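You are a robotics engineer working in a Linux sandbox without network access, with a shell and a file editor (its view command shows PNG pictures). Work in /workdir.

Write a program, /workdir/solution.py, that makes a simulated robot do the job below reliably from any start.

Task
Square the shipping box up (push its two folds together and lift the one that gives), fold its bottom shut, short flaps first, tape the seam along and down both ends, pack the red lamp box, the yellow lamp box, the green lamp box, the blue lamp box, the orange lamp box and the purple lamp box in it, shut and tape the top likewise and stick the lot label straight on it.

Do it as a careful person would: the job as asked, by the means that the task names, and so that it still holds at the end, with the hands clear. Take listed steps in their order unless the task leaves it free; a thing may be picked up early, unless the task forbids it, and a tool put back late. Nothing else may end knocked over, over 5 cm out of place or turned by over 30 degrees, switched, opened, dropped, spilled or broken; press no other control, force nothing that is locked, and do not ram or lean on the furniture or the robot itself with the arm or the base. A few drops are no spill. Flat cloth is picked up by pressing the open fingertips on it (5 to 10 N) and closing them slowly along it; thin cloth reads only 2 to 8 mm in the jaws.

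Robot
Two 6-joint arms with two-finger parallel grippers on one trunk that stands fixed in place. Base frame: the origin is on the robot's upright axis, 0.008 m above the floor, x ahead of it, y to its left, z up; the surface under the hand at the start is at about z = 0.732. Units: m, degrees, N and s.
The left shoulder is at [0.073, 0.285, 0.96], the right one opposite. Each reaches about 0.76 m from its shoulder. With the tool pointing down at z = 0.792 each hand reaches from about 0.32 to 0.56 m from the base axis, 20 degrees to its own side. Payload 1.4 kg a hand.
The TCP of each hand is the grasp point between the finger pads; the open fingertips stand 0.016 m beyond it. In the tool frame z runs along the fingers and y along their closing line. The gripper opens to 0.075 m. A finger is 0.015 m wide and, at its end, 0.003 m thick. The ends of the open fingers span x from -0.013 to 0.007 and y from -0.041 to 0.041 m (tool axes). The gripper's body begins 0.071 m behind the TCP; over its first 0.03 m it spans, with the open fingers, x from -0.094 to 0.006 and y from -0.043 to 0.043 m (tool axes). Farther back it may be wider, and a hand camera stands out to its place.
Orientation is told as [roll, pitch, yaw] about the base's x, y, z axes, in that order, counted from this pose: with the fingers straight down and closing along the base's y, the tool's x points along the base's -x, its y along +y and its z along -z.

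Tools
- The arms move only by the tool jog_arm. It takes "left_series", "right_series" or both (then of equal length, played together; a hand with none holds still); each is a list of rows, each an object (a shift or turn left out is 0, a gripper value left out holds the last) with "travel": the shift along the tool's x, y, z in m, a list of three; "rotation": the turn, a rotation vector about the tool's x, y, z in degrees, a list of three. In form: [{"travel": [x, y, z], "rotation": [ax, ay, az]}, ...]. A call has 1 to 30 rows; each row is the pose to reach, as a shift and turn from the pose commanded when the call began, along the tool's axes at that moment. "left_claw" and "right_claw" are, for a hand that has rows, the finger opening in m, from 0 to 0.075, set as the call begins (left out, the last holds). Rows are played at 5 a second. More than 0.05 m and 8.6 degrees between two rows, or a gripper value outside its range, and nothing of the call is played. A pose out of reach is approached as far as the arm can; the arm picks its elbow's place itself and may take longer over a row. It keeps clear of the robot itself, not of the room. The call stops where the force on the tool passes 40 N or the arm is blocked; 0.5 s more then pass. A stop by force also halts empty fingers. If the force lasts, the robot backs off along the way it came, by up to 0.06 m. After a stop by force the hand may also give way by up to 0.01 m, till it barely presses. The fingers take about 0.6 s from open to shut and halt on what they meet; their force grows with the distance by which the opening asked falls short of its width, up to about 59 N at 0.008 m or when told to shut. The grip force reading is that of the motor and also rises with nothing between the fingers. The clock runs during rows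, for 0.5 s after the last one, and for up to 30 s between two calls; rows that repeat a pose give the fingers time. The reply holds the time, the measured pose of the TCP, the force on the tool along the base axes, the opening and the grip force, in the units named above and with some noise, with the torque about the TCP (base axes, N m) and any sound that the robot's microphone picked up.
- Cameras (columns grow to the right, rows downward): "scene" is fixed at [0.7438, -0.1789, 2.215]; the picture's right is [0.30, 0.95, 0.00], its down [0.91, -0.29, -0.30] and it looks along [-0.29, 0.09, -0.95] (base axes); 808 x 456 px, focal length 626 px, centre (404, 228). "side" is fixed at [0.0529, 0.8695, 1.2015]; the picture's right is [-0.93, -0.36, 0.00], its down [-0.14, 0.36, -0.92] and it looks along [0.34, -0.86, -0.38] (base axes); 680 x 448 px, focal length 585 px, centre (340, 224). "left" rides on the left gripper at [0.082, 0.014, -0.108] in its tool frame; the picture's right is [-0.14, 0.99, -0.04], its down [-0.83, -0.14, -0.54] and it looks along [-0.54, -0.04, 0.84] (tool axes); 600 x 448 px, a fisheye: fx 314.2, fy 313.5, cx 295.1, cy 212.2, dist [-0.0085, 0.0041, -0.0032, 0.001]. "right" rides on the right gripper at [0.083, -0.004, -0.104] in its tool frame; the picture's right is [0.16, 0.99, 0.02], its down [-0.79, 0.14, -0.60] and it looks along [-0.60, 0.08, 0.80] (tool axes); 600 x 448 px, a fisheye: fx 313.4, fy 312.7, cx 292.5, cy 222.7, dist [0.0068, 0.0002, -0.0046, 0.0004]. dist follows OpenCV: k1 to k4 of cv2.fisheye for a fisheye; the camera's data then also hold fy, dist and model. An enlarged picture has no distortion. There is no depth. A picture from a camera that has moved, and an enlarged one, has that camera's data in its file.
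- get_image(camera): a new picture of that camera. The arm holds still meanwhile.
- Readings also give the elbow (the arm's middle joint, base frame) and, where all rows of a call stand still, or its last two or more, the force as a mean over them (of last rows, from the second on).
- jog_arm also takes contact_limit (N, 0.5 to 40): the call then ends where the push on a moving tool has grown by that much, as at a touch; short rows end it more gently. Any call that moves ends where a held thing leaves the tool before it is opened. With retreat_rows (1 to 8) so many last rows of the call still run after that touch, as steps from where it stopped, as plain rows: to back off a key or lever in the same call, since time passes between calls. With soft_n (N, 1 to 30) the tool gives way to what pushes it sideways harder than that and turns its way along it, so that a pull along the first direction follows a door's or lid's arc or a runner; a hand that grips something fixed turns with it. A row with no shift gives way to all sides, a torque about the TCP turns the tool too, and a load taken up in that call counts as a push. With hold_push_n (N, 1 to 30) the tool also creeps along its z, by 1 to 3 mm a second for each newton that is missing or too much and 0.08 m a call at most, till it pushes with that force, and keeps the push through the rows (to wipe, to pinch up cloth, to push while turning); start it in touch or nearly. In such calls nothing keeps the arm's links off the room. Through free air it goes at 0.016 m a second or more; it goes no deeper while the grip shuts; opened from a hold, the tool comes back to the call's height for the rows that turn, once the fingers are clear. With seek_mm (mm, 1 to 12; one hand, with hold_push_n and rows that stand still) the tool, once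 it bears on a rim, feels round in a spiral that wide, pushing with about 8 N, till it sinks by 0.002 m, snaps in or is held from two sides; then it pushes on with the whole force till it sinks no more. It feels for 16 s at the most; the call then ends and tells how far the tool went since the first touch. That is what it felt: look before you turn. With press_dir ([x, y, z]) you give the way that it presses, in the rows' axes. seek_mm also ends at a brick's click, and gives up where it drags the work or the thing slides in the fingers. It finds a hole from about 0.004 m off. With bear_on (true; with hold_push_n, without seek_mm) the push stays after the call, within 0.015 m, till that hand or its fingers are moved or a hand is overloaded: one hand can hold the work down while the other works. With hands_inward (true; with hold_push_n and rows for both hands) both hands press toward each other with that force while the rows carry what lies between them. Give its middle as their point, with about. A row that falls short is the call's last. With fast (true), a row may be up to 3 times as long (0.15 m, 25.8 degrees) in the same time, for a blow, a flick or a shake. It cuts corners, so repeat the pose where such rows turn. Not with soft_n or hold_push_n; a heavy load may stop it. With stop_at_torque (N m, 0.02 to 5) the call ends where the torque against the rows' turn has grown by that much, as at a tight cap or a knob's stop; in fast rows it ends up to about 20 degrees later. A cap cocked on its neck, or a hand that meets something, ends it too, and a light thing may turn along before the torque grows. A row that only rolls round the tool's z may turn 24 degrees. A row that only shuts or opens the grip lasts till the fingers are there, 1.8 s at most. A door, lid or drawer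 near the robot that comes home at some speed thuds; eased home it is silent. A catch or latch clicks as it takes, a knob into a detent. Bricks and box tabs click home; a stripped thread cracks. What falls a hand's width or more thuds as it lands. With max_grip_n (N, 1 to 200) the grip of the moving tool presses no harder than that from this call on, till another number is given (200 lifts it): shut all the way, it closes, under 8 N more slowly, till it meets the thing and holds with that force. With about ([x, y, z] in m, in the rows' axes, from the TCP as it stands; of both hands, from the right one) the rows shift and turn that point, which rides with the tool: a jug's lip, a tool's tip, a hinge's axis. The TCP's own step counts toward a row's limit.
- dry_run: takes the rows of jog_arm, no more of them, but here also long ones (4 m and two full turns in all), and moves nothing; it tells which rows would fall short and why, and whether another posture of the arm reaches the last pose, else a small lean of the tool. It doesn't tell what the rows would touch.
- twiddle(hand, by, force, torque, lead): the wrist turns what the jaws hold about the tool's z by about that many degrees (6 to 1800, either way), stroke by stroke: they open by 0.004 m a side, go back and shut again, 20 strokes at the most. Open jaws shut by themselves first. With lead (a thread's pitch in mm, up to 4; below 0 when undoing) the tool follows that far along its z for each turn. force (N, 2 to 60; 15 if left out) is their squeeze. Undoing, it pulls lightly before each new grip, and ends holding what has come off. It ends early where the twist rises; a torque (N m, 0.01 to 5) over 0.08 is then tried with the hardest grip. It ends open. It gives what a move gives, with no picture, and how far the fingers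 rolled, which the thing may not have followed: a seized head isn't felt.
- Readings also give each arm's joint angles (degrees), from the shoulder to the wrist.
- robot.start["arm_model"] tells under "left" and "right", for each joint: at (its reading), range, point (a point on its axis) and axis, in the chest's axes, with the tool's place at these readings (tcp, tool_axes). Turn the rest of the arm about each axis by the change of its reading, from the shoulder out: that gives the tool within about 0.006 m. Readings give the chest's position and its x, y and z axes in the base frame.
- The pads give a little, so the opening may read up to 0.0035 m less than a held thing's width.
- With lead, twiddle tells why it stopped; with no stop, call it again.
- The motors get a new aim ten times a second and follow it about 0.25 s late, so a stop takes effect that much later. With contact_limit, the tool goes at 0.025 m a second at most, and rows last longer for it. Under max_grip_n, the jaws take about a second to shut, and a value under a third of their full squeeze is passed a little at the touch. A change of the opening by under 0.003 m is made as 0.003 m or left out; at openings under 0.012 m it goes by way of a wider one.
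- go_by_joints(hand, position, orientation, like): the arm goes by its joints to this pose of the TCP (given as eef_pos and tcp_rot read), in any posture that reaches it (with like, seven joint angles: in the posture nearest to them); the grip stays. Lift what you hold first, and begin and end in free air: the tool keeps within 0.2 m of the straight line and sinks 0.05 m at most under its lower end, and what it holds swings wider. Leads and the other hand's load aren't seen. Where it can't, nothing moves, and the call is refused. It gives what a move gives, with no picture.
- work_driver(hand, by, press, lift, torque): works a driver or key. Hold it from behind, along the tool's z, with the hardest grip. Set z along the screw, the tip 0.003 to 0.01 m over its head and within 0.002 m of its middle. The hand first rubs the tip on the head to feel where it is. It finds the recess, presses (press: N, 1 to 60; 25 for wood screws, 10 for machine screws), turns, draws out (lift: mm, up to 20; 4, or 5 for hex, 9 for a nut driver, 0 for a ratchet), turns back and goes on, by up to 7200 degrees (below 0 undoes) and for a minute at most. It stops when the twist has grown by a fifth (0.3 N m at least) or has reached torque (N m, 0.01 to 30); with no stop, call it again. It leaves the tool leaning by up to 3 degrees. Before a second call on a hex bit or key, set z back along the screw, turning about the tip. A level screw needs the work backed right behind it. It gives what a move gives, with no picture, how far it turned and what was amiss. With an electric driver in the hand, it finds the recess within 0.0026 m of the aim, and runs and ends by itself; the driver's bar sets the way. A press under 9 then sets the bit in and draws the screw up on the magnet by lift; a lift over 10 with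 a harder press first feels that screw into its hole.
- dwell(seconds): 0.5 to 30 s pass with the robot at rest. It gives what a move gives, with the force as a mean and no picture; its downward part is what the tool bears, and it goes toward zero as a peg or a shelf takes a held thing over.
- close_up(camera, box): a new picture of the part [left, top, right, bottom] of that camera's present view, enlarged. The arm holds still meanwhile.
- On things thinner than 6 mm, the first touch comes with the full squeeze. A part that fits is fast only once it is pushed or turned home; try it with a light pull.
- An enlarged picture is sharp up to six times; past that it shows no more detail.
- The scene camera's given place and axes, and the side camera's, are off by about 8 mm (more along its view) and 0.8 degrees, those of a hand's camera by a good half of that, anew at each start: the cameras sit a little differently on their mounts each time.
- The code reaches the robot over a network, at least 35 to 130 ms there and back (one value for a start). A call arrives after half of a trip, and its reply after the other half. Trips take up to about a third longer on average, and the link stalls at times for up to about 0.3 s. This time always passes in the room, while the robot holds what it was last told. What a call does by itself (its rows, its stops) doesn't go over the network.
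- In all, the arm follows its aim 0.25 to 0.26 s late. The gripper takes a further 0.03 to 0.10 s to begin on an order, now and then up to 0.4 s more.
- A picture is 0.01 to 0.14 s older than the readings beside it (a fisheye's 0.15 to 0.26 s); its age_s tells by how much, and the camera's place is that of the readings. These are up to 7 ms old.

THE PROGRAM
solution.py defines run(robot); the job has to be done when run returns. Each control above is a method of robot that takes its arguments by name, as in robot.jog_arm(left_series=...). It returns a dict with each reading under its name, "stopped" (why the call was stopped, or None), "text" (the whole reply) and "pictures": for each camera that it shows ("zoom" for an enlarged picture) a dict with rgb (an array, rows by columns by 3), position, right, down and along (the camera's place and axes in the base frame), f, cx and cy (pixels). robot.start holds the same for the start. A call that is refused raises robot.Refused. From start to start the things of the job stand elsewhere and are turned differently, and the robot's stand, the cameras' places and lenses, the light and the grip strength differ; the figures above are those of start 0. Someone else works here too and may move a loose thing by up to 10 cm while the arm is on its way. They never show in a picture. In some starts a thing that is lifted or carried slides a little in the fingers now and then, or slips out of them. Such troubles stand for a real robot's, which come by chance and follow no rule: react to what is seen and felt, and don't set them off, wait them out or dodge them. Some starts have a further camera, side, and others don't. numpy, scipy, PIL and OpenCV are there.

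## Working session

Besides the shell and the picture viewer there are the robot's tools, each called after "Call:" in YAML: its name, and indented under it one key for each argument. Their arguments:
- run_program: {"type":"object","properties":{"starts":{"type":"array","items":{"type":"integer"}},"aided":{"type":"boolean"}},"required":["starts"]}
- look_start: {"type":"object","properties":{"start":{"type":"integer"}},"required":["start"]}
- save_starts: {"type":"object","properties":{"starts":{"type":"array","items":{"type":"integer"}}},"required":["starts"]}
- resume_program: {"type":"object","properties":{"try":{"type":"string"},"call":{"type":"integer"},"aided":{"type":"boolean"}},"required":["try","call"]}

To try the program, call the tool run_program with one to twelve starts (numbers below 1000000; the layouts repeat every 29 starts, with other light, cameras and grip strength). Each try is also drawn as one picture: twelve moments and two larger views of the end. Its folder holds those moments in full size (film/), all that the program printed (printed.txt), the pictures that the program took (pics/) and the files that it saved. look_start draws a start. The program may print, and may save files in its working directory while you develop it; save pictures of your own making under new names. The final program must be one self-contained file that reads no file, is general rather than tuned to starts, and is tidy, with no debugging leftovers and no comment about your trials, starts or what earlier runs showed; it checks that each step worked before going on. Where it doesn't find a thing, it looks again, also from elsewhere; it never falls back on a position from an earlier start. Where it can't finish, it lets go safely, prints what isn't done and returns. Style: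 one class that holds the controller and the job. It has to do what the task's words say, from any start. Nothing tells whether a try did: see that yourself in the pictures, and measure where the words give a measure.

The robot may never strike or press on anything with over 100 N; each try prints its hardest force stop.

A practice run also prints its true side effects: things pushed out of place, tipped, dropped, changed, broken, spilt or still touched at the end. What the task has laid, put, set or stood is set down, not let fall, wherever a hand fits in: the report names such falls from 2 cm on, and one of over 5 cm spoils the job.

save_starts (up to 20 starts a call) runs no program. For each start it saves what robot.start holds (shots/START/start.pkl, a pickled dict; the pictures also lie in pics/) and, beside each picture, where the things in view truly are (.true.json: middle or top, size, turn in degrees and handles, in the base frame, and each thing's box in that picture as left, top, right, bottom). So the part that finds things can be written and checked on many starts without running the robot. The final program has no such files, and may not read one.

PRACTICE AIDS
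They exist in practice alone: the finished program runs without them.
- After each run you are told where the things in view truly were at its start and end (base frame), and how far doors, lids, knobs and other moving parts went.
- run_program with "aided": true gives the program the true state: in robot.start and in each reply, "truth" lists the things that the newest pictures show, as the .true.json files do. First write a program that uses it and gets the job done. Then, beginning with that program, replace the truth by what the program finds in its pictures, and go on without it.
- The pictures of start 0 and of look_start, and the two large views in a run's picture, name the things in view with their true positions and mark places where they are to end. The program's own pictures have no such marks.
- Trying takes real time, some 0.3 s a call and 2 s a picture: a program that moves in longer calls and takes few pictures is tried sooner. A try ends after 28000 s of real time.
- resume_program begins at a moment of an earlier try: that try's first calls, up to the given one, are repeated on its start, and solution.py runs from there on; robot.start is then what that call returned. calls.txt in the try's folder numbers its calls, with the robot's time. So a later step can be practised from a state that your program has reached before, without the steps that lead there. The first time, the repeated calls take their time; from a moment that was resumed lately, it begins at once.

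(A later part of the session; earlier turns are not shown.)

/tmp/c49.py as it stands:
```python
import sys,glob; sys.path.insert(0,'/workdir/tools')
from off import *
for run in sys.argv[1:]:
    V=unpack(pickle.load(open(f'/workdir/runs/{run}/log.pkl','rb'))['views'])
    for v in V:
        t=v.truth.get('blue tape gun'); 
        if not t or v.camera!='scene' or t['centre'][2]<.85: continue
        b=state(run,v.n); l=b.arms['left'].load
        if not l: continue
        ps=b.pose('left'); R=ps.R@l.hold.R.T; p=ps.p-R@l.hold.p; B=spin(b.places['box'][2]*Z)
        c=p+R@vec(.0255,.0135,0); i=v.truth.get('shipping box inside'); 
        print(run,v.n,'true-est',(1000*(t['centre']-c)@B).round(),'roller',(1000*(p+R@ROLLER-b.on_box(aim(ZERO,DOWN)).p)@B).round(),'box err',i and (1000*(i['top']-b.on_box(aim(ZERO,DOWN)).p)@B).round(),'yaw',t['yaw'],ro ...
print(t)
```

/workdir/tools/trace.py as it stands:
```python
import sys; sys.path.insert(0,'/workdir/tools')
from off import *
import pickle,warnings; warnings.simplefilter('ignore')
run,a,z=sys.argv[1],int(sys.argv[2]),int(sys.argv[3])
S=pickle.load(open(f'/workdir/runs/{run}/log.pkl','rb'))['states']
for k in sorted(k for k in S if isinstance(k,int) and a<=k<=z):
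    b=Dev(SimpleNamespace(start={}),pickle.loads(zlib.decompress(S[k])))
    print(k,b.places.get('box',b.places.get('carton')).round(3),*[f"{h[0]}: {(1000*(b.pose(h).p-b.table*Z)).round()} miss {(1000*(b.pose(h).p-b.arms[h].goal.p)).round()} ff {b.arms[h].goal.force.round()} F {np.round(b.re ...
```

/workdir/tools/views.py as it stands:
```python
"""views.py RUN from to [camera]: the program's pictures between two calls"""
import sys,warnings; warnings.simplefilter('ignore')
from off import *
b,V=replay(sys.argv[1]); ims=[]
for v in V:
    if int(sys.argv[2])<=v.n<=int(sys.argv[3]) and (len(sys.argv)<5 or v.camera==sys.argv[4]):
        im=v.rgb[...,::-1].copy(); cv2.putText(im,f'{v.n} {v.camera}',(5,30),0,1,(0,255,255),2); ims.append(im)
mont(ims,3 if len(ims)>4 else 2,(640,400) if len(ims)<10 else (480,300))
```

```bash
cd /workdir; cat src/75_pack.py src/80_label.py; ./py tools/trace.py 133_start197 268 286 | cut -c1-200
```

```text
    # ------------------------------------------------------------------ packing

    @staticmethod
    def lamp_holds(height, leans):
        """Poses of the hand on the upper end of a lamp box, in its frame. Those for a long reach are less deep."""
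        return [aim((0.078 - height / 2 - 0.012 * np.hypot(*R[:2, 2])) * Z + (TIP - 0.012 * (abs(lean) > 55)) * R[:, 2], R)
                for lean in leans for R in (spin(yaw * Z) @ spin(lean * Y) @ DOWN for yaw in range(0, 360, 90))]

    def lamp_ease(self, name, place, hold, ignore=()):
        return self.ease("right", [self.grasp(name, place, hold, up) for up in (0, 0.08)], (name, *ignore), place[3] + 0.016)

    def best_lamp_hold(self, name, ignore=()):
        """An upright hold if one can be had; of equal ones, that which is nearest to the hand's pose."""
        def score(hold):
            turn = np.linalg.norm(unspin(self.grasp(name, place, hold).R @ self.pose("right").R.T))
            return self.lamp_ease(name, place, hold, ignore) + 0.45 * (hold.R[2, 2] < -0.99) - 0.3 * hold.R[2, 2] - turn / 2000

        place = self.places[name]
        leans = (45, -45, 55, -55) if place[5] else (0, 15, -15, 30, -30, 45, -45, -56, -66)
        return max(self.lamp_holds(place[4], leans), key=score)

    def take_lamp(self, name):
        side = self.places[name][3]
        return self.insist(partial(self.take, name, "right", partial(self.best_lamp_hold, name), side + 0.016, 12, side),
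                           f"the hand gets no hold of the {title(name)}")

    def set_lamp_down(self, name, hold, rightward=0):
        """Stands the held lamp box where it can be taken upright: near its last place, or so far to the right of that."""
        def place_of(numbers):
            return vec(*numbers, *last[3:5], 0)

        def score(numbers):
            place = place_of(numbers)
            free = min(1, self.on_map(self.inland, place) / 0.02 - 2.5, self.gap(wire([self.lamp_block(place)]), ["table"]) / 0.03)
            if free < 0.5:
                return free - 9
            upright = max(self.lamp_ease(name, place, other) for other in self.lamp_holds(place[4], [0]))
            return free + min(upright, self.lamp_ease(name, place, hold)) - np.linalg.norm((place - last)[:2] + (0, rightward))

        last = self.places[name]
        bounds = [(0.3, 0.56), (-0.55, -0.1 - rightward), (-180, 180)]
        self.set_down("right", place_of(self.choose(score, bounds, 7, 16)), last[3] + 0.016)

    def set_aside(self, name):
        self.set_lamp_down(name, self.take_lamp(name), 0.15)
        self.stand_back("right")

    def clear_way_to(self, name):
        """Sets aside the lamp boxes that keep the hand from this one."""
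        place = self.locate(name, "right")
        if self.lamp_ease(name, place, self.best_lamp_hold(name)) < 0.4:
            goal = self.grasp(name, place, self.best_lamp_hold(name, HUES))
            hand = self.balls("right", self.posture("right", goal)[0], place[3] + 0.016)
            for other in sorted(HUES.keys() & self.obstacles.keys() - {name}, key=lambda other: self.places[other][0]):
                if block_gap(hand, self.obstacles[other][0]) < 0.012:
                    self.set_aside(other)

    @staticmethod
    def way_in(slot, hold, height):
        """Aims that lower a lamp box into its slot. In the far row it leans, which leaves the fingers room."""
        along, across = slot
        far, camera = across > 0, 180 * (along < 0)
        steps = [(0.035, 0.21, 20), (0.03, 0.15, 13), (0.025, 0.1, 8), (0.035, 0.03, 8), (across, 0.004, 8)] if far else \
                [(across + 0.01, 0.21, 20), (across + 0.005, 0.15, 13), (across, 0.1, 4), (across, 0.03, 0), (across, 0.001, 0)]
        turn, floor = spin(90 * round((camera - heading(hold.R[:, 0])) / 90) * Z), BOARD * (1 + bool(along)) - ON_BOTTOM
        return [aim(vec(along, a, floor + up) + spin(lean * X) @ turn @ (hold.p + height / 2 * Z), spin(lean * X) @ turn @ hold.R)
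                for a, up, lean in steps]

    def packing_place(self):
        """Where the right hand reaches all the slots, with room round the lamp boxes."""
        def score(numbers):
            place = vec(*numbers, 90)
            way = [np.c_[walls[:, :3] @ spin(yaw * Z).T + (x, y, 0), walls[:, 3]]
                   for x, y, yaw, _ in np.linspace(self.places["box"], place, 7)[1:]]
            free = min(1, self.gap(way[-1], ("box", "table")) / 0.07, self.on_map(self.inland, place) / 0.02 - 4.5,
                       self.gap(np.vstack(way), ("box", "table", "spot")) / 0.003 - 4)
            room = min(self.room("right", self.on_box(goal, place)) for goal in aims)
            sliding = self.ease_of_both([self.end_aims(place, 0.015, 0.09, out=out) for out in (0, 0.035)], ["box"])
            return 2 * free + min(1, room / 8) + sliding - np.abs(place - self.places["box"]) @ (1, 1, 0.002, 0)

        hold, walls = self.lamp_holds(LAMP_HEIGHT, [0])[0], wire(self.standing_box(vec(0, 0, 0, 90))[::3])
        aims = [goal for slot in SLOTS for goal in self.way_in(slot, hold, LAMP_HEIGHT)[:3]]
        return vec(*self.choose(score, [(0.37, 0.5), (-0.14, 0.08), (-75, -42)], 10, 8), 90)

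    def bring_box_to_lamps(self):
        """Slides the box to where it can be packed. Lamp boxes that stand too close to there are first set aside."""
        for spare in (3, 2, 1, 0):
            self.things_moved()
            place = self.packing_place()
            gap, name = min((block_gap(wire(self.standing_box(place)), self.obstacles[name][0]), name) for name in HUES)
            if gap > 0.03 or not spare:
                break
            self.set_aside(name)
        self.slide_box(place)

    def lower_into_box(self, way):
        """Lowers the held lamp box along its way in. It tells whether it got past its neighbours."""
        self.follow_box()
        self.work({"right": way[:3]}, 0.02)
        self.work({"right": way[3:4]}, 0.012)
        free = self.above_aim("right") < 0.014
        self.work({"right": way[4:] if free else way[2::-1]}, 0.012)
        return free

    def pack(self, name, slot):
        """Stands a lamp box in its slot. One that can't be taken upright is first brought to where it can."""
        self.clear_way_to(name)
        for _ in range(3):
            hold = self.take_lamp(name)
            if hold.R[2, 2] < -0.99:
                break
            self.set_lamp_down(name, hold)
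        self.expect(self.arms["right"].load, f"the right hand gets no upright hold of the {title(name)}")
        side, height = self.places[name][3:5]
        way = self.way_in(slot, hold, height)
        self.travel("right", self.on_box(way[0]))
        self.insist(partial(self.lower_into_box, way), f"the {title(name)} doesn't go in")
        self.release("right", side + 0.01)
        self.work({"right": [shifted(way[-1], 0.03 * Z), way[2], shifted(way[1], 0.02 * Z)]}, 0.02)

    # ------------------------------------------------------------------ labelling

    @staticmethod
    def label_holds():
        """Pinches on the end of the label that juts from the feeder, in its frame."""
        return [aim(-0.032 * Y, frame(mix(skew, mix(pitch, Y, -Z), -X), side * mix(pitch, Z, Y)))
                for pitch in (24, 30, 36) for skew in (0, 10, -10, 20, 30, 45) for side in (1, -1)]

    @staticmethod
    def held_label(pose, hold):
        """The label as it sticks out of the fingers and droops."""
        R = pose.R @ hold.R.T @ spin((-7 - np.degrees(np.arcsin(abs(hold.R[1, 1])))) * X)
        return Block(pose.p - R @ hold.p, R, LABEL / 2)

    def label_way(self, place, hold, steps):
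        """Aims of the pinch that lie back and up from where it holds the label at a place."""
        return [shifted(self.grasp("label", place, hold, up), back * mix(place[2], -Y, X)) for back, up in steps]

    def label_place(self):
        """Where the label belongs: on the middle of a long flap, along the seam."""
        return vec(*self.on_box(aim(FLAP / 2 * Y, DOWN)).p[:2], self.places["box"][2] - 90, self.rim + 0.002)

    def seen_label_hold(self, hold):
        """The hold on the label as the scene camera shows it, if it does."""
        def slid(slide):
            return aim(hold.p + (*slide[:2], 0), spin(slide[2] * hold.R[:, 1]) @ hold.R)

        pose = self.pose("left")
        view = self.look("scene", self.patch(self.held_label(pose, hold).centre, 0.08, 0.08, 0.08).reshape(-1, 3))
        slide, met = self.fit([view], [self.paper(view, pose.p)], lambda slide: [corners(self.held_label(pose, slid(slide)))],
                              ZERO, (0.005, 0.003, 6), (32, 16, 8, 4))
        P("   label", slide, round(met, 2))
        return slid(slide) if met > 0.45 else None

    def take_label(self):
        """Peels the label off its feeder, and tells the hold on it."""
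        def ease(hold):
            taking = self.ease("left", self.label_way(self.places["label"], hold, way_in + way_out), ["label"], 0.025, ("table", "feeder"))
            return min(taking, self.ease("left", self.label_way(self.label_place(), hold, [(0, 0.01), (0.05, 0.04)]), (), 0.012, ["box"]))

        way_in, way_out = [(0.035, 0.008), (0, -0.002)], [(-0.002, 0.015), (-0.008, 0.04), (0, 0.06), (0.02, 0.11)]
        for _ in range(3):
            self.locate("label", "left")
            hold = max(self.label_holds(), key=ease)
            place = self.approach("label", lambda place: {"left": self.label_way(place, hold, way_in)[0]}, 0.025)
            self.move({"left": self.label_way(place, hold, way_in)}, 0.008)
            self.grip("left", 0)
            self.move({"left": self.label_way(place, hold, way_out)}, 0.007)
            hold = self.seen_label_hold(hold)
            if hold:
                return hold
            self.grip("left", 0.025)
        raise RuntimeError("the left hand gets no hold of the label")

    def dab(self, along, across):
        """The way of the right fingertips down onto a spot of the label."""
        point = self.on_box(aim(vec(along, FLAP / 2 + across, 0.002), DOWN)).p
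        R = spin(heading(point - self.arms["right"].base) * Z) @ DOWN
        press = self.leaned("right", aim(point, R, -8 * Z), -R[:, 1], range(20, 55, 5))
        return [shifted(press, 0.015 * Z), shifted(press, ZERO), press]

    def stick_label(self):
        """Lays the label's free end on the box, holds that down while the pinch draws out, and presses it on all over."""
        self.locate("box", "right")
        hold = self.take_label()
        balls = wire([self.held_label(aim(ZERO, np.eye(3)), hold)])
        self.arms["left"].load = SimpleNamespace(name="label", weight=0, centre=ZERO, point=ZERO, balls=balls, hold=hold)
        self.approach("box", lambda _: {"left": self.label_way(self.label_place(), hold, [(-0.011, 0.07)])[0]})
        hold, place = self.seen_label_hold(hold) or hold, self.label_place()
        self.move({"left": self.label_way(place, hold, ((-0.011, 0.06), (-0.011, 0.04), (-0.004, 0.022), (0, 0.008)))}, 0.005)
        self.arms["left"].load = None
        dabs = [self.dab(along, across) for along in np.linspace(0.035, -0.038, 6) for across in (-0.014, 0.014)]
        self.travel("right", shifted(dabs[0][0], 0.02 * Z), 0)
        self.move({"right": self.dab(0.028, 0)})
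        self.grip("left", 0.012)
        self.move({"left": self.label_way(place, hold, ((0.02, 0.008), (0.06, 0.03)))}, 0.005)
        self.stand_back("left")
        self.move({"right": self.dab(0.028, 0)[::-1] + [goal for dab in dabs for goal in dab + dab[::-1]]}, 0.01)
        self.stand_back("right")
        seen = self.locate("label", "right", place, 0.04)
        P("   label at", seen - place)
        self.expect(abs(wrap(seen[2] - self.locate("box", "right")[2] - 90, 180)) < 5, "the label doesn't lie straight")

268 [  0.433  -0.014 -63.827  90.   ] l: [215. 392. 312.] miss [ 1. -0. -4.] ff [0. 0. 0.] F [ 1. -1. -1.] r: [ 500. -150.  107.] miss [0. 1. 2.] ff [ 0. -0.  0.] F [-2. -0. -0.]
269 [  0.433  -0.014 -63.827  90.   ] l: [215. 392. 312.] miss [ 1. -0. -4.] ff [0. 0. 0.] F [ 0. -1. -0.] r: [ 205. -437.  277.] miss [5. 1. 1.] ff [0. 0. 0.] F [ 1. -3.  3.]
270 [  0.434  -0.015 -64.529  92.367] l: [215. 392. 312.] miss [ 1. -0. -4.] ff [0. 0. 0.] F [ 0. -1. -0.] r: [ 205. -437.  277.] miss [5. 1. 1.] ff [0. 0. 0.] F [ 1. -3.  3.]
271 [  0.434  -0.015 -64.529  92.367] l: [215. 392. 312.] miss [ 1. -0. -4.] ff [0. 0. 0.] F [ 0. -1. -0.] r: [ 205. -437.  277.] miss [5. 1. 1.] ff [0. 0. 0.] F [ 1. -3.  3.]
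272 [  0.434  -0.015 -64.529  92.367] l: [215. 392. 312.] miss [ 1. -0. -4.] ff [0. 0. 0.] F [ 2. -1. -1.] r: [ 734. -132.  144.] miss [ 0. -1. -1.] ff [0. 0. 0.] F [-8. -4. -0.]
274 [  0.434  -0.015 -64.529  92.367] l: [215. 392. 312.] miss [ 1. -0. -4.] ff [0. 0. 0.] F [ 0. -0. -0.] r: [ 734. -130.  143.] miss [-0.  1. -3.] ff [0. 0. 0.] F [1. 0. 0.]
275 [  0.434  -0.015 -64.529  92.367] l: [215. 392. 312.] miss [ 1. -0. -4.] ff [0. 0. 0.] F [-0. -0. -1.] r: [ 732. -131.   79.] miss [ 3.  2. 14.] ff [0. 0. 0.] F [-2. -0.  1.]
276 [  0.434  -0.015 -64.529  92.367] l: [215. 392. 312.] miss [ 1. -0. -4.] ff [0. 0. 0.] F [-1. -0. -1.] r: [ 728. -134.  136.] miss [-1. -1. -9.] ff [0. 0. 0.] F [-0. -1. -1.]
277 [  0.434  -0.015 -64.529  92.367] l: [215. 392. 312.] miss [ 1. -0. -4.] ff [0. 0. 0.] F [-0. -1.  0.] r: [ 728. -133.  136.] miss [ -1.  -0. -10.] ff [0. 0. 0.] F [ 0.  0. -1.]
279 [  0.434  -0.015 -64.529  92.367] l: [215. 392. 312.] miss [ 1. -0. -4.] ff [0. 0. 0.] F [ 1. -1. -0.] r: [ 728. -133.  136.] miss [ -1.  -0. -10.] ff [0. 0. 0.] F [-0. -1. -1.]
280 [  0.434  -0.015 -64.529  92.367] l: [215. 392. 312.] miss [ 1. -0. -4.] ff [0. 0. 0.] F [ 0. -1. -1.] r: [ 736. -133.   79.] miss [ 4.  1. 13.] ff [0. 0. 0.] F [-8. -3.  2.]
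281 [  0.434  -0.015 -64.529  92.367] l: [215. 392. 312.] miss [ 1. -0. -4.] ff [0. 0. 0.] F [ 0. -1. -1.] r: [ 731. -134.  138.] miss [-0.  0. -7.] ff [0. 0. 0.] F [ 4.  1. -1.]
282 [  0.434  -0.015 -64.529  92.367] l: [215. 392. 312.] miss [ 1. -0. -4.] ff [0. 0. 0.] F [-1. -1. -1.] r: [ 731. -134.  138.] miss [-0.  0. -8.] ff [0. 0. 0.] F [ 2.  0. -1.]
284 [  0.434  -0.015 -64.529  92.367] l: [215. 392. 312.] miss [ 1. -0. -4.] ff [0. 0. 0.] F [ 0. -1. -0.] r: [ 731. -134.  138.] miss [-0.  0. -8.] ff [0. 0. 0.] F [ 1.  1. -1.]
285 [  0.434  -0.015 -64.529  92.367] l: [215. 392. 312.] miss [ 1. -0. -4.] ff [0. 0. 0.] F [ 2.  0. -1.] r: [ 733. -133.   78.] miss [ 3.  1. 13.] ff [0. 0. 0.] F [-4. -2.  1.]
286 [  0.434  -0.015 -64.529  92.367] l: [215. 392. 312.] miss [ 1. -0. -4.] ff [0. 0. 0.] F [ 1. -0. -1.] r: [ 729. -135.  136.] miss [-1. -0. -9.] ff [0. 0. 0.] F [-1.  0. -2.]
```

```bash
cd /workdir; ./py tools/trace.py 133_start199 428 440 | cut -c1-200; grep -n 'gun ease\|repark\|taping' runs/133_start199/out.txt; ls runs/133_start199 runs/133_start199/film; cd tools; ../py views.py 133_start199 432 440
```

```text
428 [  0.463   0.045 -69.767  91.071] l: [416. 101. 225.] miss [-1.  0. -3.] ff [0. 0. 0.] F [ 0. -0. -1.] r: [489.  31. 112.] miss [ -2.  -3. -10.] ff [  0.   0. -17.] F [-1. -0. 17.]
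429 [  0.463   0.045 -69.767  91.071] l: [227. 402. 286.] miss [2. 0. 1.] ff [0. 0. 0.] F [1. 0. 1.] r: [489.  31. 112.] miss [ -2.  -3. -10.] ff [  0.   0. -17.] F [-0. -0. 18.]
430 [  0.463   0.045 -69.767  91.071] l: [227. 402. 286.] miss [2. 0. 1.] ff [0. 0. 0.] F [1. 0. 1.] r: [489.  31. 112.] miss [ -2.  -3. -10.] ff [  0.   0. -17.] F [-0. -0. 18.]
431 [  0.463   0.045 -69.853  91.264] l: [227. 402. 286.] miss [2. 0. 1.] ff [0. 0. 0.] F [1. 0. 0.] r: [488.  30. 115.] miss [-3. -5. -7.] ff [  0.   0. -19.] F [-3. -2. 20.]
432 [  0.463   0.045 -69.853  91.264] l: [227. 402. 286.] miss [2. 0. 1.] ff [0. 0. 0.] F [1. 0. 0.] r: [488.  30. 115.] miss [-3. -5. -7.] ff [  0.   0. -19.] F [-3. -2. 20.]
433 [  0.463   0.045 -69.798  91.192] l: [341. 431.  92.] miss [-1.  2.  1.] ff [0. 0. 0.] F [ 0. -1.  2.] r: [488.  32. 116.] miss [-3. -4. -6.] ff [  0.   0. -19.] F [-3. -2. 19.]
435 [  0.463   0.045 -69.798  91.192] l: [340. 430.  92.] miss [-2.  1.  1.] ff [0. 0. 0.] F [-1.  1. -0.] r: [488.  32. 115.] miss [-3. -4. -6.] ff [  0.   0. -19.] F [-3. -2. 19.]
436 [  0.463   0.045 -69.798  91.192] l: [350. 433.  16.] miss [3. 0. 5.] ff [0. 0. 0.] F [-0. -1.  2.] r: [488.  32. 115.] miss [-3. -4. -6.] ff [  0.   0. -19.] F [-3. -2. 19.]
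439 [  0.463   0.045 -69.798  91.192] l: [346. 433.  15.] miss [-1. -0.  4.] ff [0. 0. 0.] F [-0. -1.  3.] r: [488.  32. 115.] miss [-3. -4. -6.] ff [  0.   0. -19.] F [-2. -1. 18.]
440 [  0.463   0.045 -69.798  91.192] l: [344. 434.  49.] miss [-4.  1. -3.] ff [0. 0. 0.] F [ 0. -1. -6.] r: [488.  32. 115.] miss [-3. -4. -6.] ff [  0.   0. -19.] F [-4. -2. 20.]
64:   taping ease 0.37653480550134844 -0.9781476007338056
65:   gun ease 1.0
174:   taping ease 0.6559178367186067 -0.8660254037844387
175:   gun ease 1.0
runs/133_start199:
calls.txt
film
film.png
log.pkl
out.txt
pics
printed.txt
solution.py

runs/133_start199/film:
00_0s.png
01_29s.png
02_58s.png
03_97s.png
04_146s.png
05_233s.png
06_309s.png
07_431s.png
08_600s.png
09_785s.png
10_876s.png
11_984s.png
```

View /workdir/view/a.png

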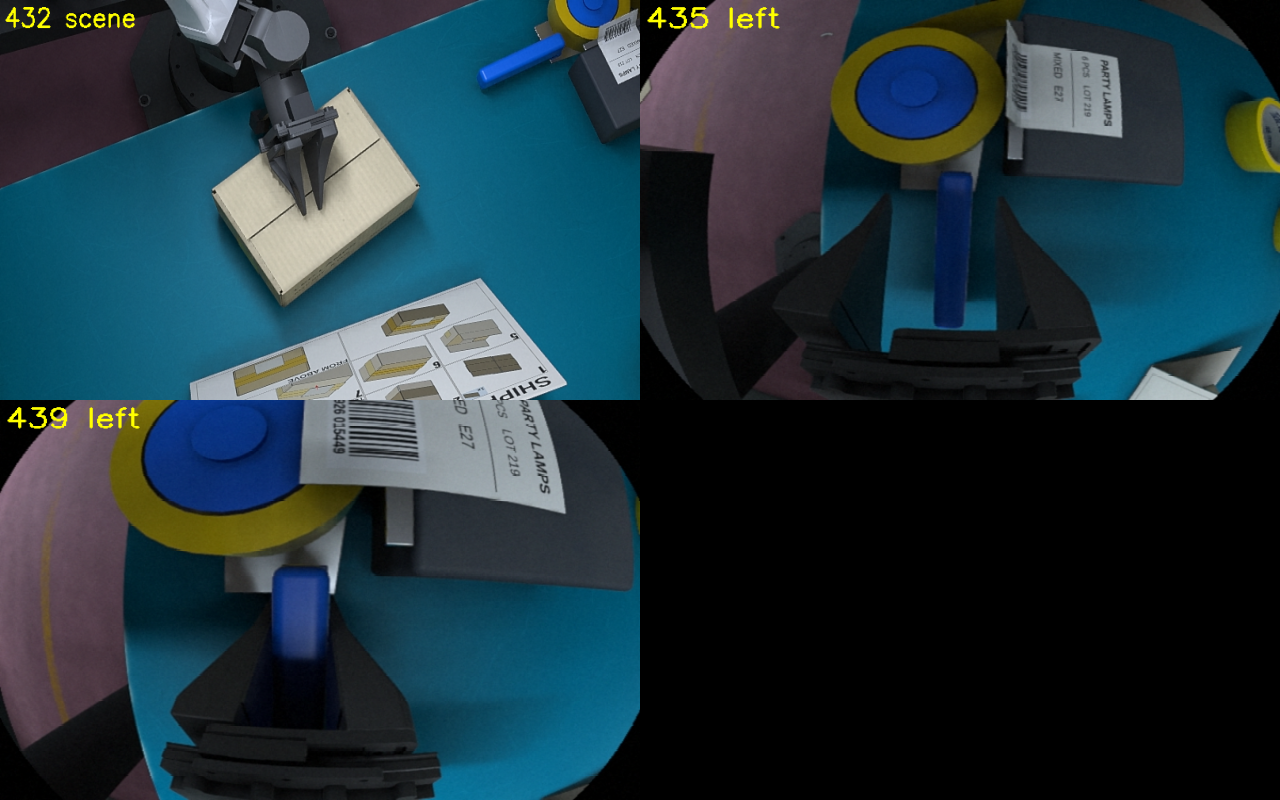

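```bash
cd /workdir; grep -n 'roll\|press\|seat\|AGAIN\|taping\|nudge\|==' runs/133_start187/out.txt | sed -n 1,60p | cut -c1-170; ./py /tmp/c49.py 133_start187 | head -30
```

```text
2:== [75] t=118.7 s1
4:   seat [ 0.0034  0.0006 -0.0002 -0.3624  5.0466  2.3952] 0.73
7:== [91] t=161.7 s2
16:== [127] t=248.1 s3
23:== [139] t=289.6 s4
44:   nudge 0 0.15 0.15
50:== [169] t=367.1 s5
53:   taping ease 0.2559127754129641 -0.9271838545667874
56:   seat [ 0.0003  0.0002 -0.     -0.1372 -0.9361 -0.1792] 0.92
57:   roll [-3.1  3.2  0.1] 0.4 up 0
58:   press [-0.  1.  1.] [ 6. -2. -4.] 1
61:   AGAIN: right end
62:   seat [ 0.0004  0.0002  0.     -0.1466 -0.7479 -0.5746] 0.96
63:   roll [-2.7  3.6  0. ] 0.41 up 0
64:   press [-1.  1.  2.] [ 8. -4. -4.] 2
68:   AGAIN: right end
69:   seat [ 0.0003  0.0001  0.     -0.0035 -0.618   0.2589] 0.79
71:   AGAIN: the tape doesn't go on in one piece
73:   taping ease 0.2677487177830382 -0.9271838545667874
76:   seat [ 0.0004  0.0003  0.     -0.163  -1.047  -0.3745] 0.89
77:   roll [-3.4  3.3  0.1] 0.4 up 0
78:   press [-1.  1.  1.] [11. -4. -3.] 7
81:   AGAIN: right end
82:   seat [ 0.0005  0.0003  0.0001 -0.1604 -0.8076 -1.1743] 0.94
83:   roll [-2.4  3.8  0.1] 0.41 up 0
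84:   press [-1.  1.  3.] [13. -4. -3.] 8
87:   AGAIN: right end
88:   seat [ 0.0003  0.0001  0.0001 -0.0594 -0.4419 -0.1989] 0.79
90:   AGAIN: the tape doesn't go on in one piece
92:   taping ease 0.2841567401266337 -0.9271838545667874
99:   taping ease 0.09788594542007394 -0.9271838545667874
103:   seat [ 0.0005  0.0002  0.     -0.1352 -1.5056 -0.161 ] 0.9
104:   roll [-3.4  2.2 -0.1] 0.38 up 0
105:   press [1. 1. 3.] [17.  5. -3.] 9
124:== [348] t=674.4 end
133_start187 187 true-est [ 4. -0.  1.] roller [150.   5.   2.] box err [-0.  2. -5.] yaw -67.0 -66 -66.0 tilt 90 axis [ 0.008 -1.    -0.017]
133_start187 201 true-est [5. 0. 1.] roller [151.  -1.   4.] box err [-0.  4. -5.] yaw -69.0 -66 -66.0 tilt 89 axis [ 0.005 -1.    -0.005]
133_start187 204 true-est [5. 0. 1.] roller [151.  -4.   3.] box err [-1.  1. -5.] yaw -69.0 -66 -66.0 tilt 89 axis [ 0.004 -1.    -0.001]
133_start187 227 true-est [5. 0. 2.] roller [151.  -3.   6.] box err [-2.  4. -5.] yaw -69.0 -66 -66.0 tilt 89 axis [ 0.008 -1.    -0.004]
133_start187 254 true-est [5. 0. 1.] roller [152.   4.   3.] box err [-1.  2. -5.] yaw -67.0 -66 -66.0 tilt 90 axis [ 0.009 -1.    -0.02 ]
133_start187 268 true-est [ 6. -1.  1.] roller [149.  -1.   7.] box err [-2.  6. -5.] yaw -69.0 -66 -66.0 tilt 89 axis [ 0.008 -1.    -0.003]
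133_start187 271 true-est [5. 1. 1.] roller [152.  -7.   4.] box err [-2.  2. -5.] yaw -69.0 -66 -66.0 tilt 89 axis [ 0.006 -1.    -0.001]
133_start187 285 true-est [5. 0. 2.] roller [151.  -3.   7.] box err [-3.  7. -5.] yaw -68.0 -66 -66.0 tilt 89 axis [ 0.007 -1.    -0.004]
133_start187 332 true-est [ 4. -0.  3.] roller [151.   7.   3.] box err [-1.  1. -5.] yaw -64.0 -67 -67.0 tilt 91 axis [ 0.016 -1.    -0.027]
{'name': 'blue tape gun', 'centre': [0.452, -0.064, 1.072], 'size': [0.307, 0.125, 0.058], 'yaw': -64.0, 'tilt': 91, 'foot_top_z': [0.906, 1.238], 'handles': [[0.431, -0.019, 1.153]]}
```

```bash
cd /workdir; ./py tools/trace.py 133_start187 169 225 | cut -c1-200
```

```text
169 [  0.406   0.072 -66.239  88.474] l: [356. 124. 300.] miss [-1. -1. -1.] ff [0. 0. 0.] F [-1.  0. -1.] r: [433.  59. 186.] miss [-2. -4. -8.] ff [  0.   0. -17.] F [ 0. -0. 16.]
170 [  0.406   0.072 -66.239  88.474] l: [229. 395. 291.] miss [ 2. -1.  0.] ff [0. 0. 0.] F [3. 1. 2.] r: [433.  59. 186.] miss [-2. -4. -8.] ff [  0.   0. -17.] F [ 0.  0. 16.]
171 [  0.406   0.072 -66.239  88.474] l: [229. 395. 291.] miss [ 2. -1.  0.] ff [0. 0. 0.] F [3. 1. 2.] r: [433.  59. 186.] miss [-2. -4. -8.] ff [  0.   0. -17.] F [ 0.  0. 16.]
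172 [  0.407   0.072 -65.725  87.946] l: [229. 395. 291.] miss [ 2. -1.  0.] ff [0. 0. 0.] F [0. 0. 1.] r: [434.  65. 191.] miss [-2.  1. -3.] ff [  0.   0. -19.] F [-2. -2. 17.]
173 [  0.407   0.072 -65.725  87.946] l: [229. 395. 291.] miss [ 2. -1.  0.] ff [0. 0. 0.] F [0. 0. 1.] r: [434.  65. 191.] miss [-2.  1. -3.] ff [  0.   0. -19.] F [-2. -2. 17.]
174 [  0.409   0.073 -65.853  87.691] l: [384. 494.  91.] miss [-3. -1.  1.] ff [0. 0. 0.] F [-3. -0.  1.] r: [434.  64. 190.] miss [-2. -0. -4.] ff [  0.   0. -19.] F [-1. -3. 18.]
176 [  0.409   0.073 -65.853  87.691] l: [385. 494.  91.] miss [-1. -0.  1.] ff [0. 0. 0.] F [-0. -0.  0.] r: [434.  64. 190.] miss [-2. -0. -4.] ff [  0.   0. -19.] F [ 0. -1. 18.]
177 [  0.409   0.073 -65.853  87.691] l: [390. 498.  13.] miss [ 2. -1.  2.] ff [0. 0. 0.] F [-0. -0.  0.] r: [434.  64. 190.] miss [-2. -0. -4.] ff [  0.   0. -19.] F [-1. -3. 18.]
180 [  0.409   0.073 -65.853  87.691] l: [388. 498.  12.] miss [ 0. -1.  2.] ff [0. 0. 0.] F [ 1. -1.  1.] r: [434.  64. 190.] miss [-2. -0. -4.] ff [  0.   0. -19.] F [-1. -1. 18.]
181 [  0.409   0.073 -65.853  87.691] l: [388. 499.  49.] miss [-1.  1. -1.] ff [0. 0. 0.] F [-2.  0. -6.] r: [434.  64. 190.] miss [-2. -0. -4.] ff [  0.   0. -19.] F [-1. -2. 19.]
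183 [  0.409   0.073 -65.853  87.691] l: [314. 334. 437.] miss [1. 1. 6.] ff [0. 0. 0.] F [ 2.  0. -2.] r: [434.  64. 190.] miss [-2. -0. -4.] ff [  0.   0. -19.] F [-2. -2. 19.]
184 [  0.409   0.073 -65.853  87.691] l: [474. -22. 376.] miss [1. 2. 2.] ff [0. 0. 0.] F [-0.  0. -4.] r: [434.  64. 190.] miss [-2. -0. -4.] ff [  0.   0. -19.] F [-1. -2. 18.]
186 [  0.409   0.073 -65.853  87.691] l: [475. -22. 376.] miss [1. 2. 2.] ff [0. 0. 0.] F [-1.  1. -5.] r: [434.  64. 190.] miss [-2. -0. -4.] ff [  0.   0. -19.] F [-2. -1. 18.]
187 [  0.409   0.073 -65.853  87.691] l: [475. -22. 376.] miss [1. 2. 2.] ff [0. 0. 0.] F [-1.  1. -5.] r: [434.  64. 190.] miss [-2. -0. -4.] ff [  0.   0. -19.] F [-2. -1. 18.]
188 [  0.409   0.073 -65.853  87.691] l: [471. -28. 334.] miss [1. 0. 1.] ff [0. 0. 0.] F [ 2. -6. -3.] r: [434.  64. 190.] miss [-2. -0. -4.] ff [  0.   0. -19.] F [-0. -2. 18.]
189 [  0.409   0.073 -65.853  87.691] l: [465. -17. 335.] miss [-1. -0.  1.] ff [-3.  7.  0.] F [  4. -12.  -2.] r: [438.  58. 190.] miss [ 0. -6. -4.] ff [  2.  -5. -19.] F [-2.  4. 19.]
190 [  0.409   0.073 -65.853  87.691] l: [465. -17. 334.] miss [-0. -0.  0.] ff [-3.  7.  0.] F [ 2. -7. -3.] r: [438.  58. 190.] miss [ 0. -6. -4.] ff [  2.  -5. -19.] F [-1.  5. 18.]
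191 [  0.409   0.073 -65.853  87.691] l: [464. -17. 329.] miss [-1.  0.  4.] ff [-3.  7.  0.] F [  4. -10.  -1.] r: [438.  58. 190.] miss [ 0. -6. -4.] ff [  2.  -5. -19.] F [-2.  5. 18.]
192 [  0.409   0.073 -65.853  87.691] l: [464. -16. 327.] miss [-2.  1. 11.] ff [-3.  7.  0.] F [ 4. -9. -2.] r: [438.  58. 190.] miss [ 0. -6. -4.] ff [  2.  -5. -19.] F [-2.  5. 19.]
193 [  0.409   0.073 -65.853  87.691] l: [465. -17. 328.] miss [-1. -0.  3.] ff [-3.  7.  0.] F [ 2. -2. -8.] r: [438.  58. 190.] miss [ 0. -6. -4.] ff [  2.  -5. -19.] F [-2.  4. 20.]
194 [  0.409   0.073 -65.853  87.691] l: [464. -17. 336.] miss [-2.  0.  2.] ff [-3.  7.  0.] F [ 3. -5. -5.] r: [438.  58. 190.] miss [ 0. -6. -4.] ff [  2.  -5. -19.] F [-2.  4. 18.]
195 [  0.409   0.073 -65.853  87.691] l: [464. -16. 345.] miss [-1.  0.  2.] ff [-3.  7.  0.] F [ 2. -4. -6.] r: [438.  58. 190.] miss [ 0. -6. -4.] ff [  2.  -5. -19.] F [-2.  4. 19.]
196 [  0.409   0.073 -65.853  87.691] l: [464. -17. 353.] miss [-1. -0.  1.] ff [-3.  7.  0.] F [ 0. -5. -6.] r: [438.  58. 190.] miss [ 0. -6. -4.] ff [  2.  -5. -19.] F [-2.  5. 19.]
197 [  0.409   0.073 -65.853  87.691] l: [464. -17. 362.] miss [-1. -0.  1.] ff [-3.  7.  0.] F [ 1. -4. -6.] r: [438.  58. 190.] miss [ 0. -6. -4.] ff [  2.  -5. -19.] F [-2.  4. 19.]
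198 [  0.409   0.073 -65.853  87.691] l: [464. -17. 371.] miss [-1. -0.  2.] ff [-3.  7.  0.] F [ 2. -4. -6.] r: [438.  58. 190.] miss [ 0. -6. -4.] ff [  2.  -5. -19.] F [-2.  4. 19.]
199 [  0.409   0.073 -65.853  87.691] l: [465. -22. 372.] miss [-1. -5.  3.] ff [0. 0. 0.] F [-2.  7. -9.] r: [437.  62. 192.] miss [-1. -3. -3.] ff [  0.   0. -19.] F [-2. -3. 19.]
200 [  0.409   0.073 -65.853  87.691] l: [471. -25. 378.] miss [2. 1. 4.] ff [0. 0. 0.] F [ 4. -6. -1.] r: [437.  61. 191.] miss [-2. -4. -4.] ff [  0.   0. -19.] F [-2. -2. 18.]
201 [  0.409   0.073 -65.853  87.691] l: [471. -25. 378.] miss [2. 1. 4.] ff [0. 0. 0.] F [ 4. -6. -1.] r: [437.  61. 191.] miss [-2. -4. -4.] ff [  0.   0. -19.] F [-2. -2. 18.]
203 [  0.412   0.073 -65.86   87.7  ] l: [472. -24. 378.] miss [2. 1. 3.] ff [0. 0. 0.] F [ 1. -1. -4.] r: [437.  61. 191.] miss [-2. -4. -4.] ff [  0.   0. -19.] F [-1. -1. 18.]
204 [  0.412   0.073 -65.86   87.7  ] l: [472. -24. 378.] miss [2. 1. 3.] ff [0. 0. 0.] F [ 1. -1. -4.] r: [437.  61. 191.] miss [-2. -4. -4.] ff [  0.   0. -19.] F [-1. -1. 18.]
205 [  0.412   0.073 -65.86   87.7  ] l: [474. -27. 335.] miss [1. 0. 1.] ff [0. 0. 0.] F [ 2. -2. -2.] r: [437.  61. 191.] miss [-2. -4. -4.] ff [  0.   0. -19.] F [-1. -2. 18.]
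206 [  0.412   0.073 -65.86   87.7  ] l: [467. -16. 335.] miss [-1.  1.  2.] ff [-3.  7.  0.] F [ 2. -4. -7.] r: [440.  56. 191.] miss [-0. -9. -4.] ff [  2.  -5. -19.] F [-4.  2. 18.]
207 [  0.412   0.074 -65.86   87.7  ] l: [467. -16. 336.] miss [-0.  0.  2.] ff [-3.  7.  0.] F [ 2. -7. -4.] r: [440.  56. 191.] miss [-0. -9. -4.] ff [  2.  -5. -19.] F [-3.  3. 18.]
208 [  0.412   0.074 -65.86   87.7  ] l: [466. -16. 329.] miss [-1. -0.  4.] ff [-3.  7.  0.] F [ 2. -5. -4.] r: [440.  56. 191.] miss [-0. -9. -4.] ff [  2.  -5. -19.] F [-3.  3. 19.]
209 [  0.412   0.074 -65.86   87.7  ] l: [466. -15. 327.] miss [-1.  0. 10.] ff [-3.  7.  0.] F [ 3. -9. -1.] r: [440.  56. 191.] miss [-0. -9. -4.] ff [  2.  -5. -19.] F [-4.  3. 20.]
210 [  0.412   0.074 -65.86   87.7  ] l: [467. -16. 327.] miss [-1. -0.  2.] ff [-3.  7.  0.] F [ 2. -6. -6.] r: [440.  56. 191.] miss [-0. -9. -4.] ff [  2.  -5. -19.] F [-4.  3. 18.]
211 [  0.412   0.074 -65.86   87.7  ] l: [466. -16. 335.] miss [-1. -0.  1.] ff [-3.  7.  0.] F [ 2. -5. -5.] r: [440.  56. 191.] miss [-0. -9. -4.] ff [  2.  -5. -19.] F [-3.  2. 19.]
212 [  0.412   0.074 -65.86   87.7  ] l: [466. -16. 345.] miss [-1. -0.  2.] ff [-3.  7.  0.] F [  5. -13.  -1.] r: [440.  56. 191.] miss [-0. -9. -4.] ff [  2.  -5. -19.] F [-3.  3. 19.]
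213 [  0.412   0.074 -65.86   87.7  ] l: [466. -16. 352.] miss [-1.  0. -0.] ff [-3.  7.  0.] F [ 0. -1. -8.] r: [440.  56. 191.] miss [-0. -9. -4.] ff [  2.  -5. -19.] F [-3.  3. 18.]
214 [  0.412   0.074 -65.86   87.7  ] l: [466. -15. 362.] miss [-1.  0.  1.] ff [-3.  7.  0.] F [ 2. -4. -6.] r: [440.  56. 191.] miss [-0. -9. -4.] ff [  2.  -5. -19.] F [-3.  2. 18.]
215 [  0.412   0.074 -65.86   87.7  ] l: [466. -15. 371.] miss [-2.  0.  1.] ff [-3.  7.  0.] F [ 1. -5. -6.] r: [440.  56. 191.] miss [-0. -9. -4.] ff [  2.  -5. -19.] F [-4.  2. 19.]
216 [  0.412   0.074 -65.86   87.7  ] l: [467. -18. 374.] miss [-0. -3.  5.] ff [0. 0. 0.] F [-2.  2. -6.] r: [439.  60. 191.] miss [-2. -6. -3.] ff [  0.   0. -19.] F [-1. -1. 19.]
217 [  0.412   0.074 -65.86   87.7  ] l: [467. -14. 404.] miss [ 0. -1.  0.] ff [0. 0. 0.] F [ 2. -4. -2.] r: [439.  59. 191.] miss [-2. -7. -3.] ff [  0.   0. -19.] F [-1. -1. 20.]
218 [  0.412   0.074 -65.86   87.7  ] l: [459.  -4. 389.] miss [-1. -4. -1.] ff [  0.   0. -10.] F [ 0. -2.  7.] r: [439.  59. 191.] miss [-2. -7. -3.] ff [  0.   0. -19.] F [ 0. -1. 19.]
219 [  0.412   0.074 -65.86   87.7  ] l: [457.   2. 389.] miss [ 1. -8. -1.] ff [  0.   0. -10.] F [ 1. -5.  8.] r: [439.  59. 191.] miss [-2. -7. -3.] ff [  0.   0. -19.] F [-1. -1. 19.]
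220 [  0.412   0.074 -65.86   87.7  ] l: [453.  13. 389.] miss [ 2. -8. -2.] ff [  0.   0. -10.] F [ 0. -3.  6.] r: [439.  59. 191.] miss [-2. -7. -3.] ff [  0.   0. -19.] F [-0. -2. 20.]
221 [  0.412   0.074 -65.86   87.7  ] l: [463.  -1. 389.] miss [ 0. -2. -2.] ff [  0.   0. -10.] F [-1. -1.  5.] r: [439.  60. 191.] miss [-2. -7. -3.] ff [  0.   0. -19.] F [ 1. -2. 18.]
222 [  0.412   0.074 -65.86   87.7  ] l: [461.   4. 389.] miss [ 2. -7. -2.] ff [  0.   0. -10.] F [-1. -3.  8.] r: [439.  60. 191.] miss [-1. -7. -3.] ff [  0.   0. -19.] F [ 1. -2. 18.]
223 [  0.412   0.074 -65.86   87.7  ] l: [456.  14. 389.] miss [ 3. -9. -2.] ff [  0.   0. -10.] F [ 1. -3.  7.] r: [439.  60. 191.] miss [-1. -7. -3.] ff [  0.   0. -19.] F [-1. -2. 19.]
224 [  0.412   0.074 -65.86   87.7  ] l: [463.  -1. 389.] miss [ 1. -2. -1.] ff [  0.   0. -10.] F [ 2. -6.  9.] r: [439.  60. 191.] miss [-1. -7. -3.] ff [  0.   0. -19.] F [-0. -1. 19.]
225 [  0.412   0.074 -65.86   87.7  ] l: [462.  -1. 406.] miss [1. 2. 4.] ff [0. 0. 0.] F [-2.  4. -9.] r: [439.  60. 191.] miss [-1. -7. -3.] ff [  0.   0. -19.] F [-1. -2. 19.]
```

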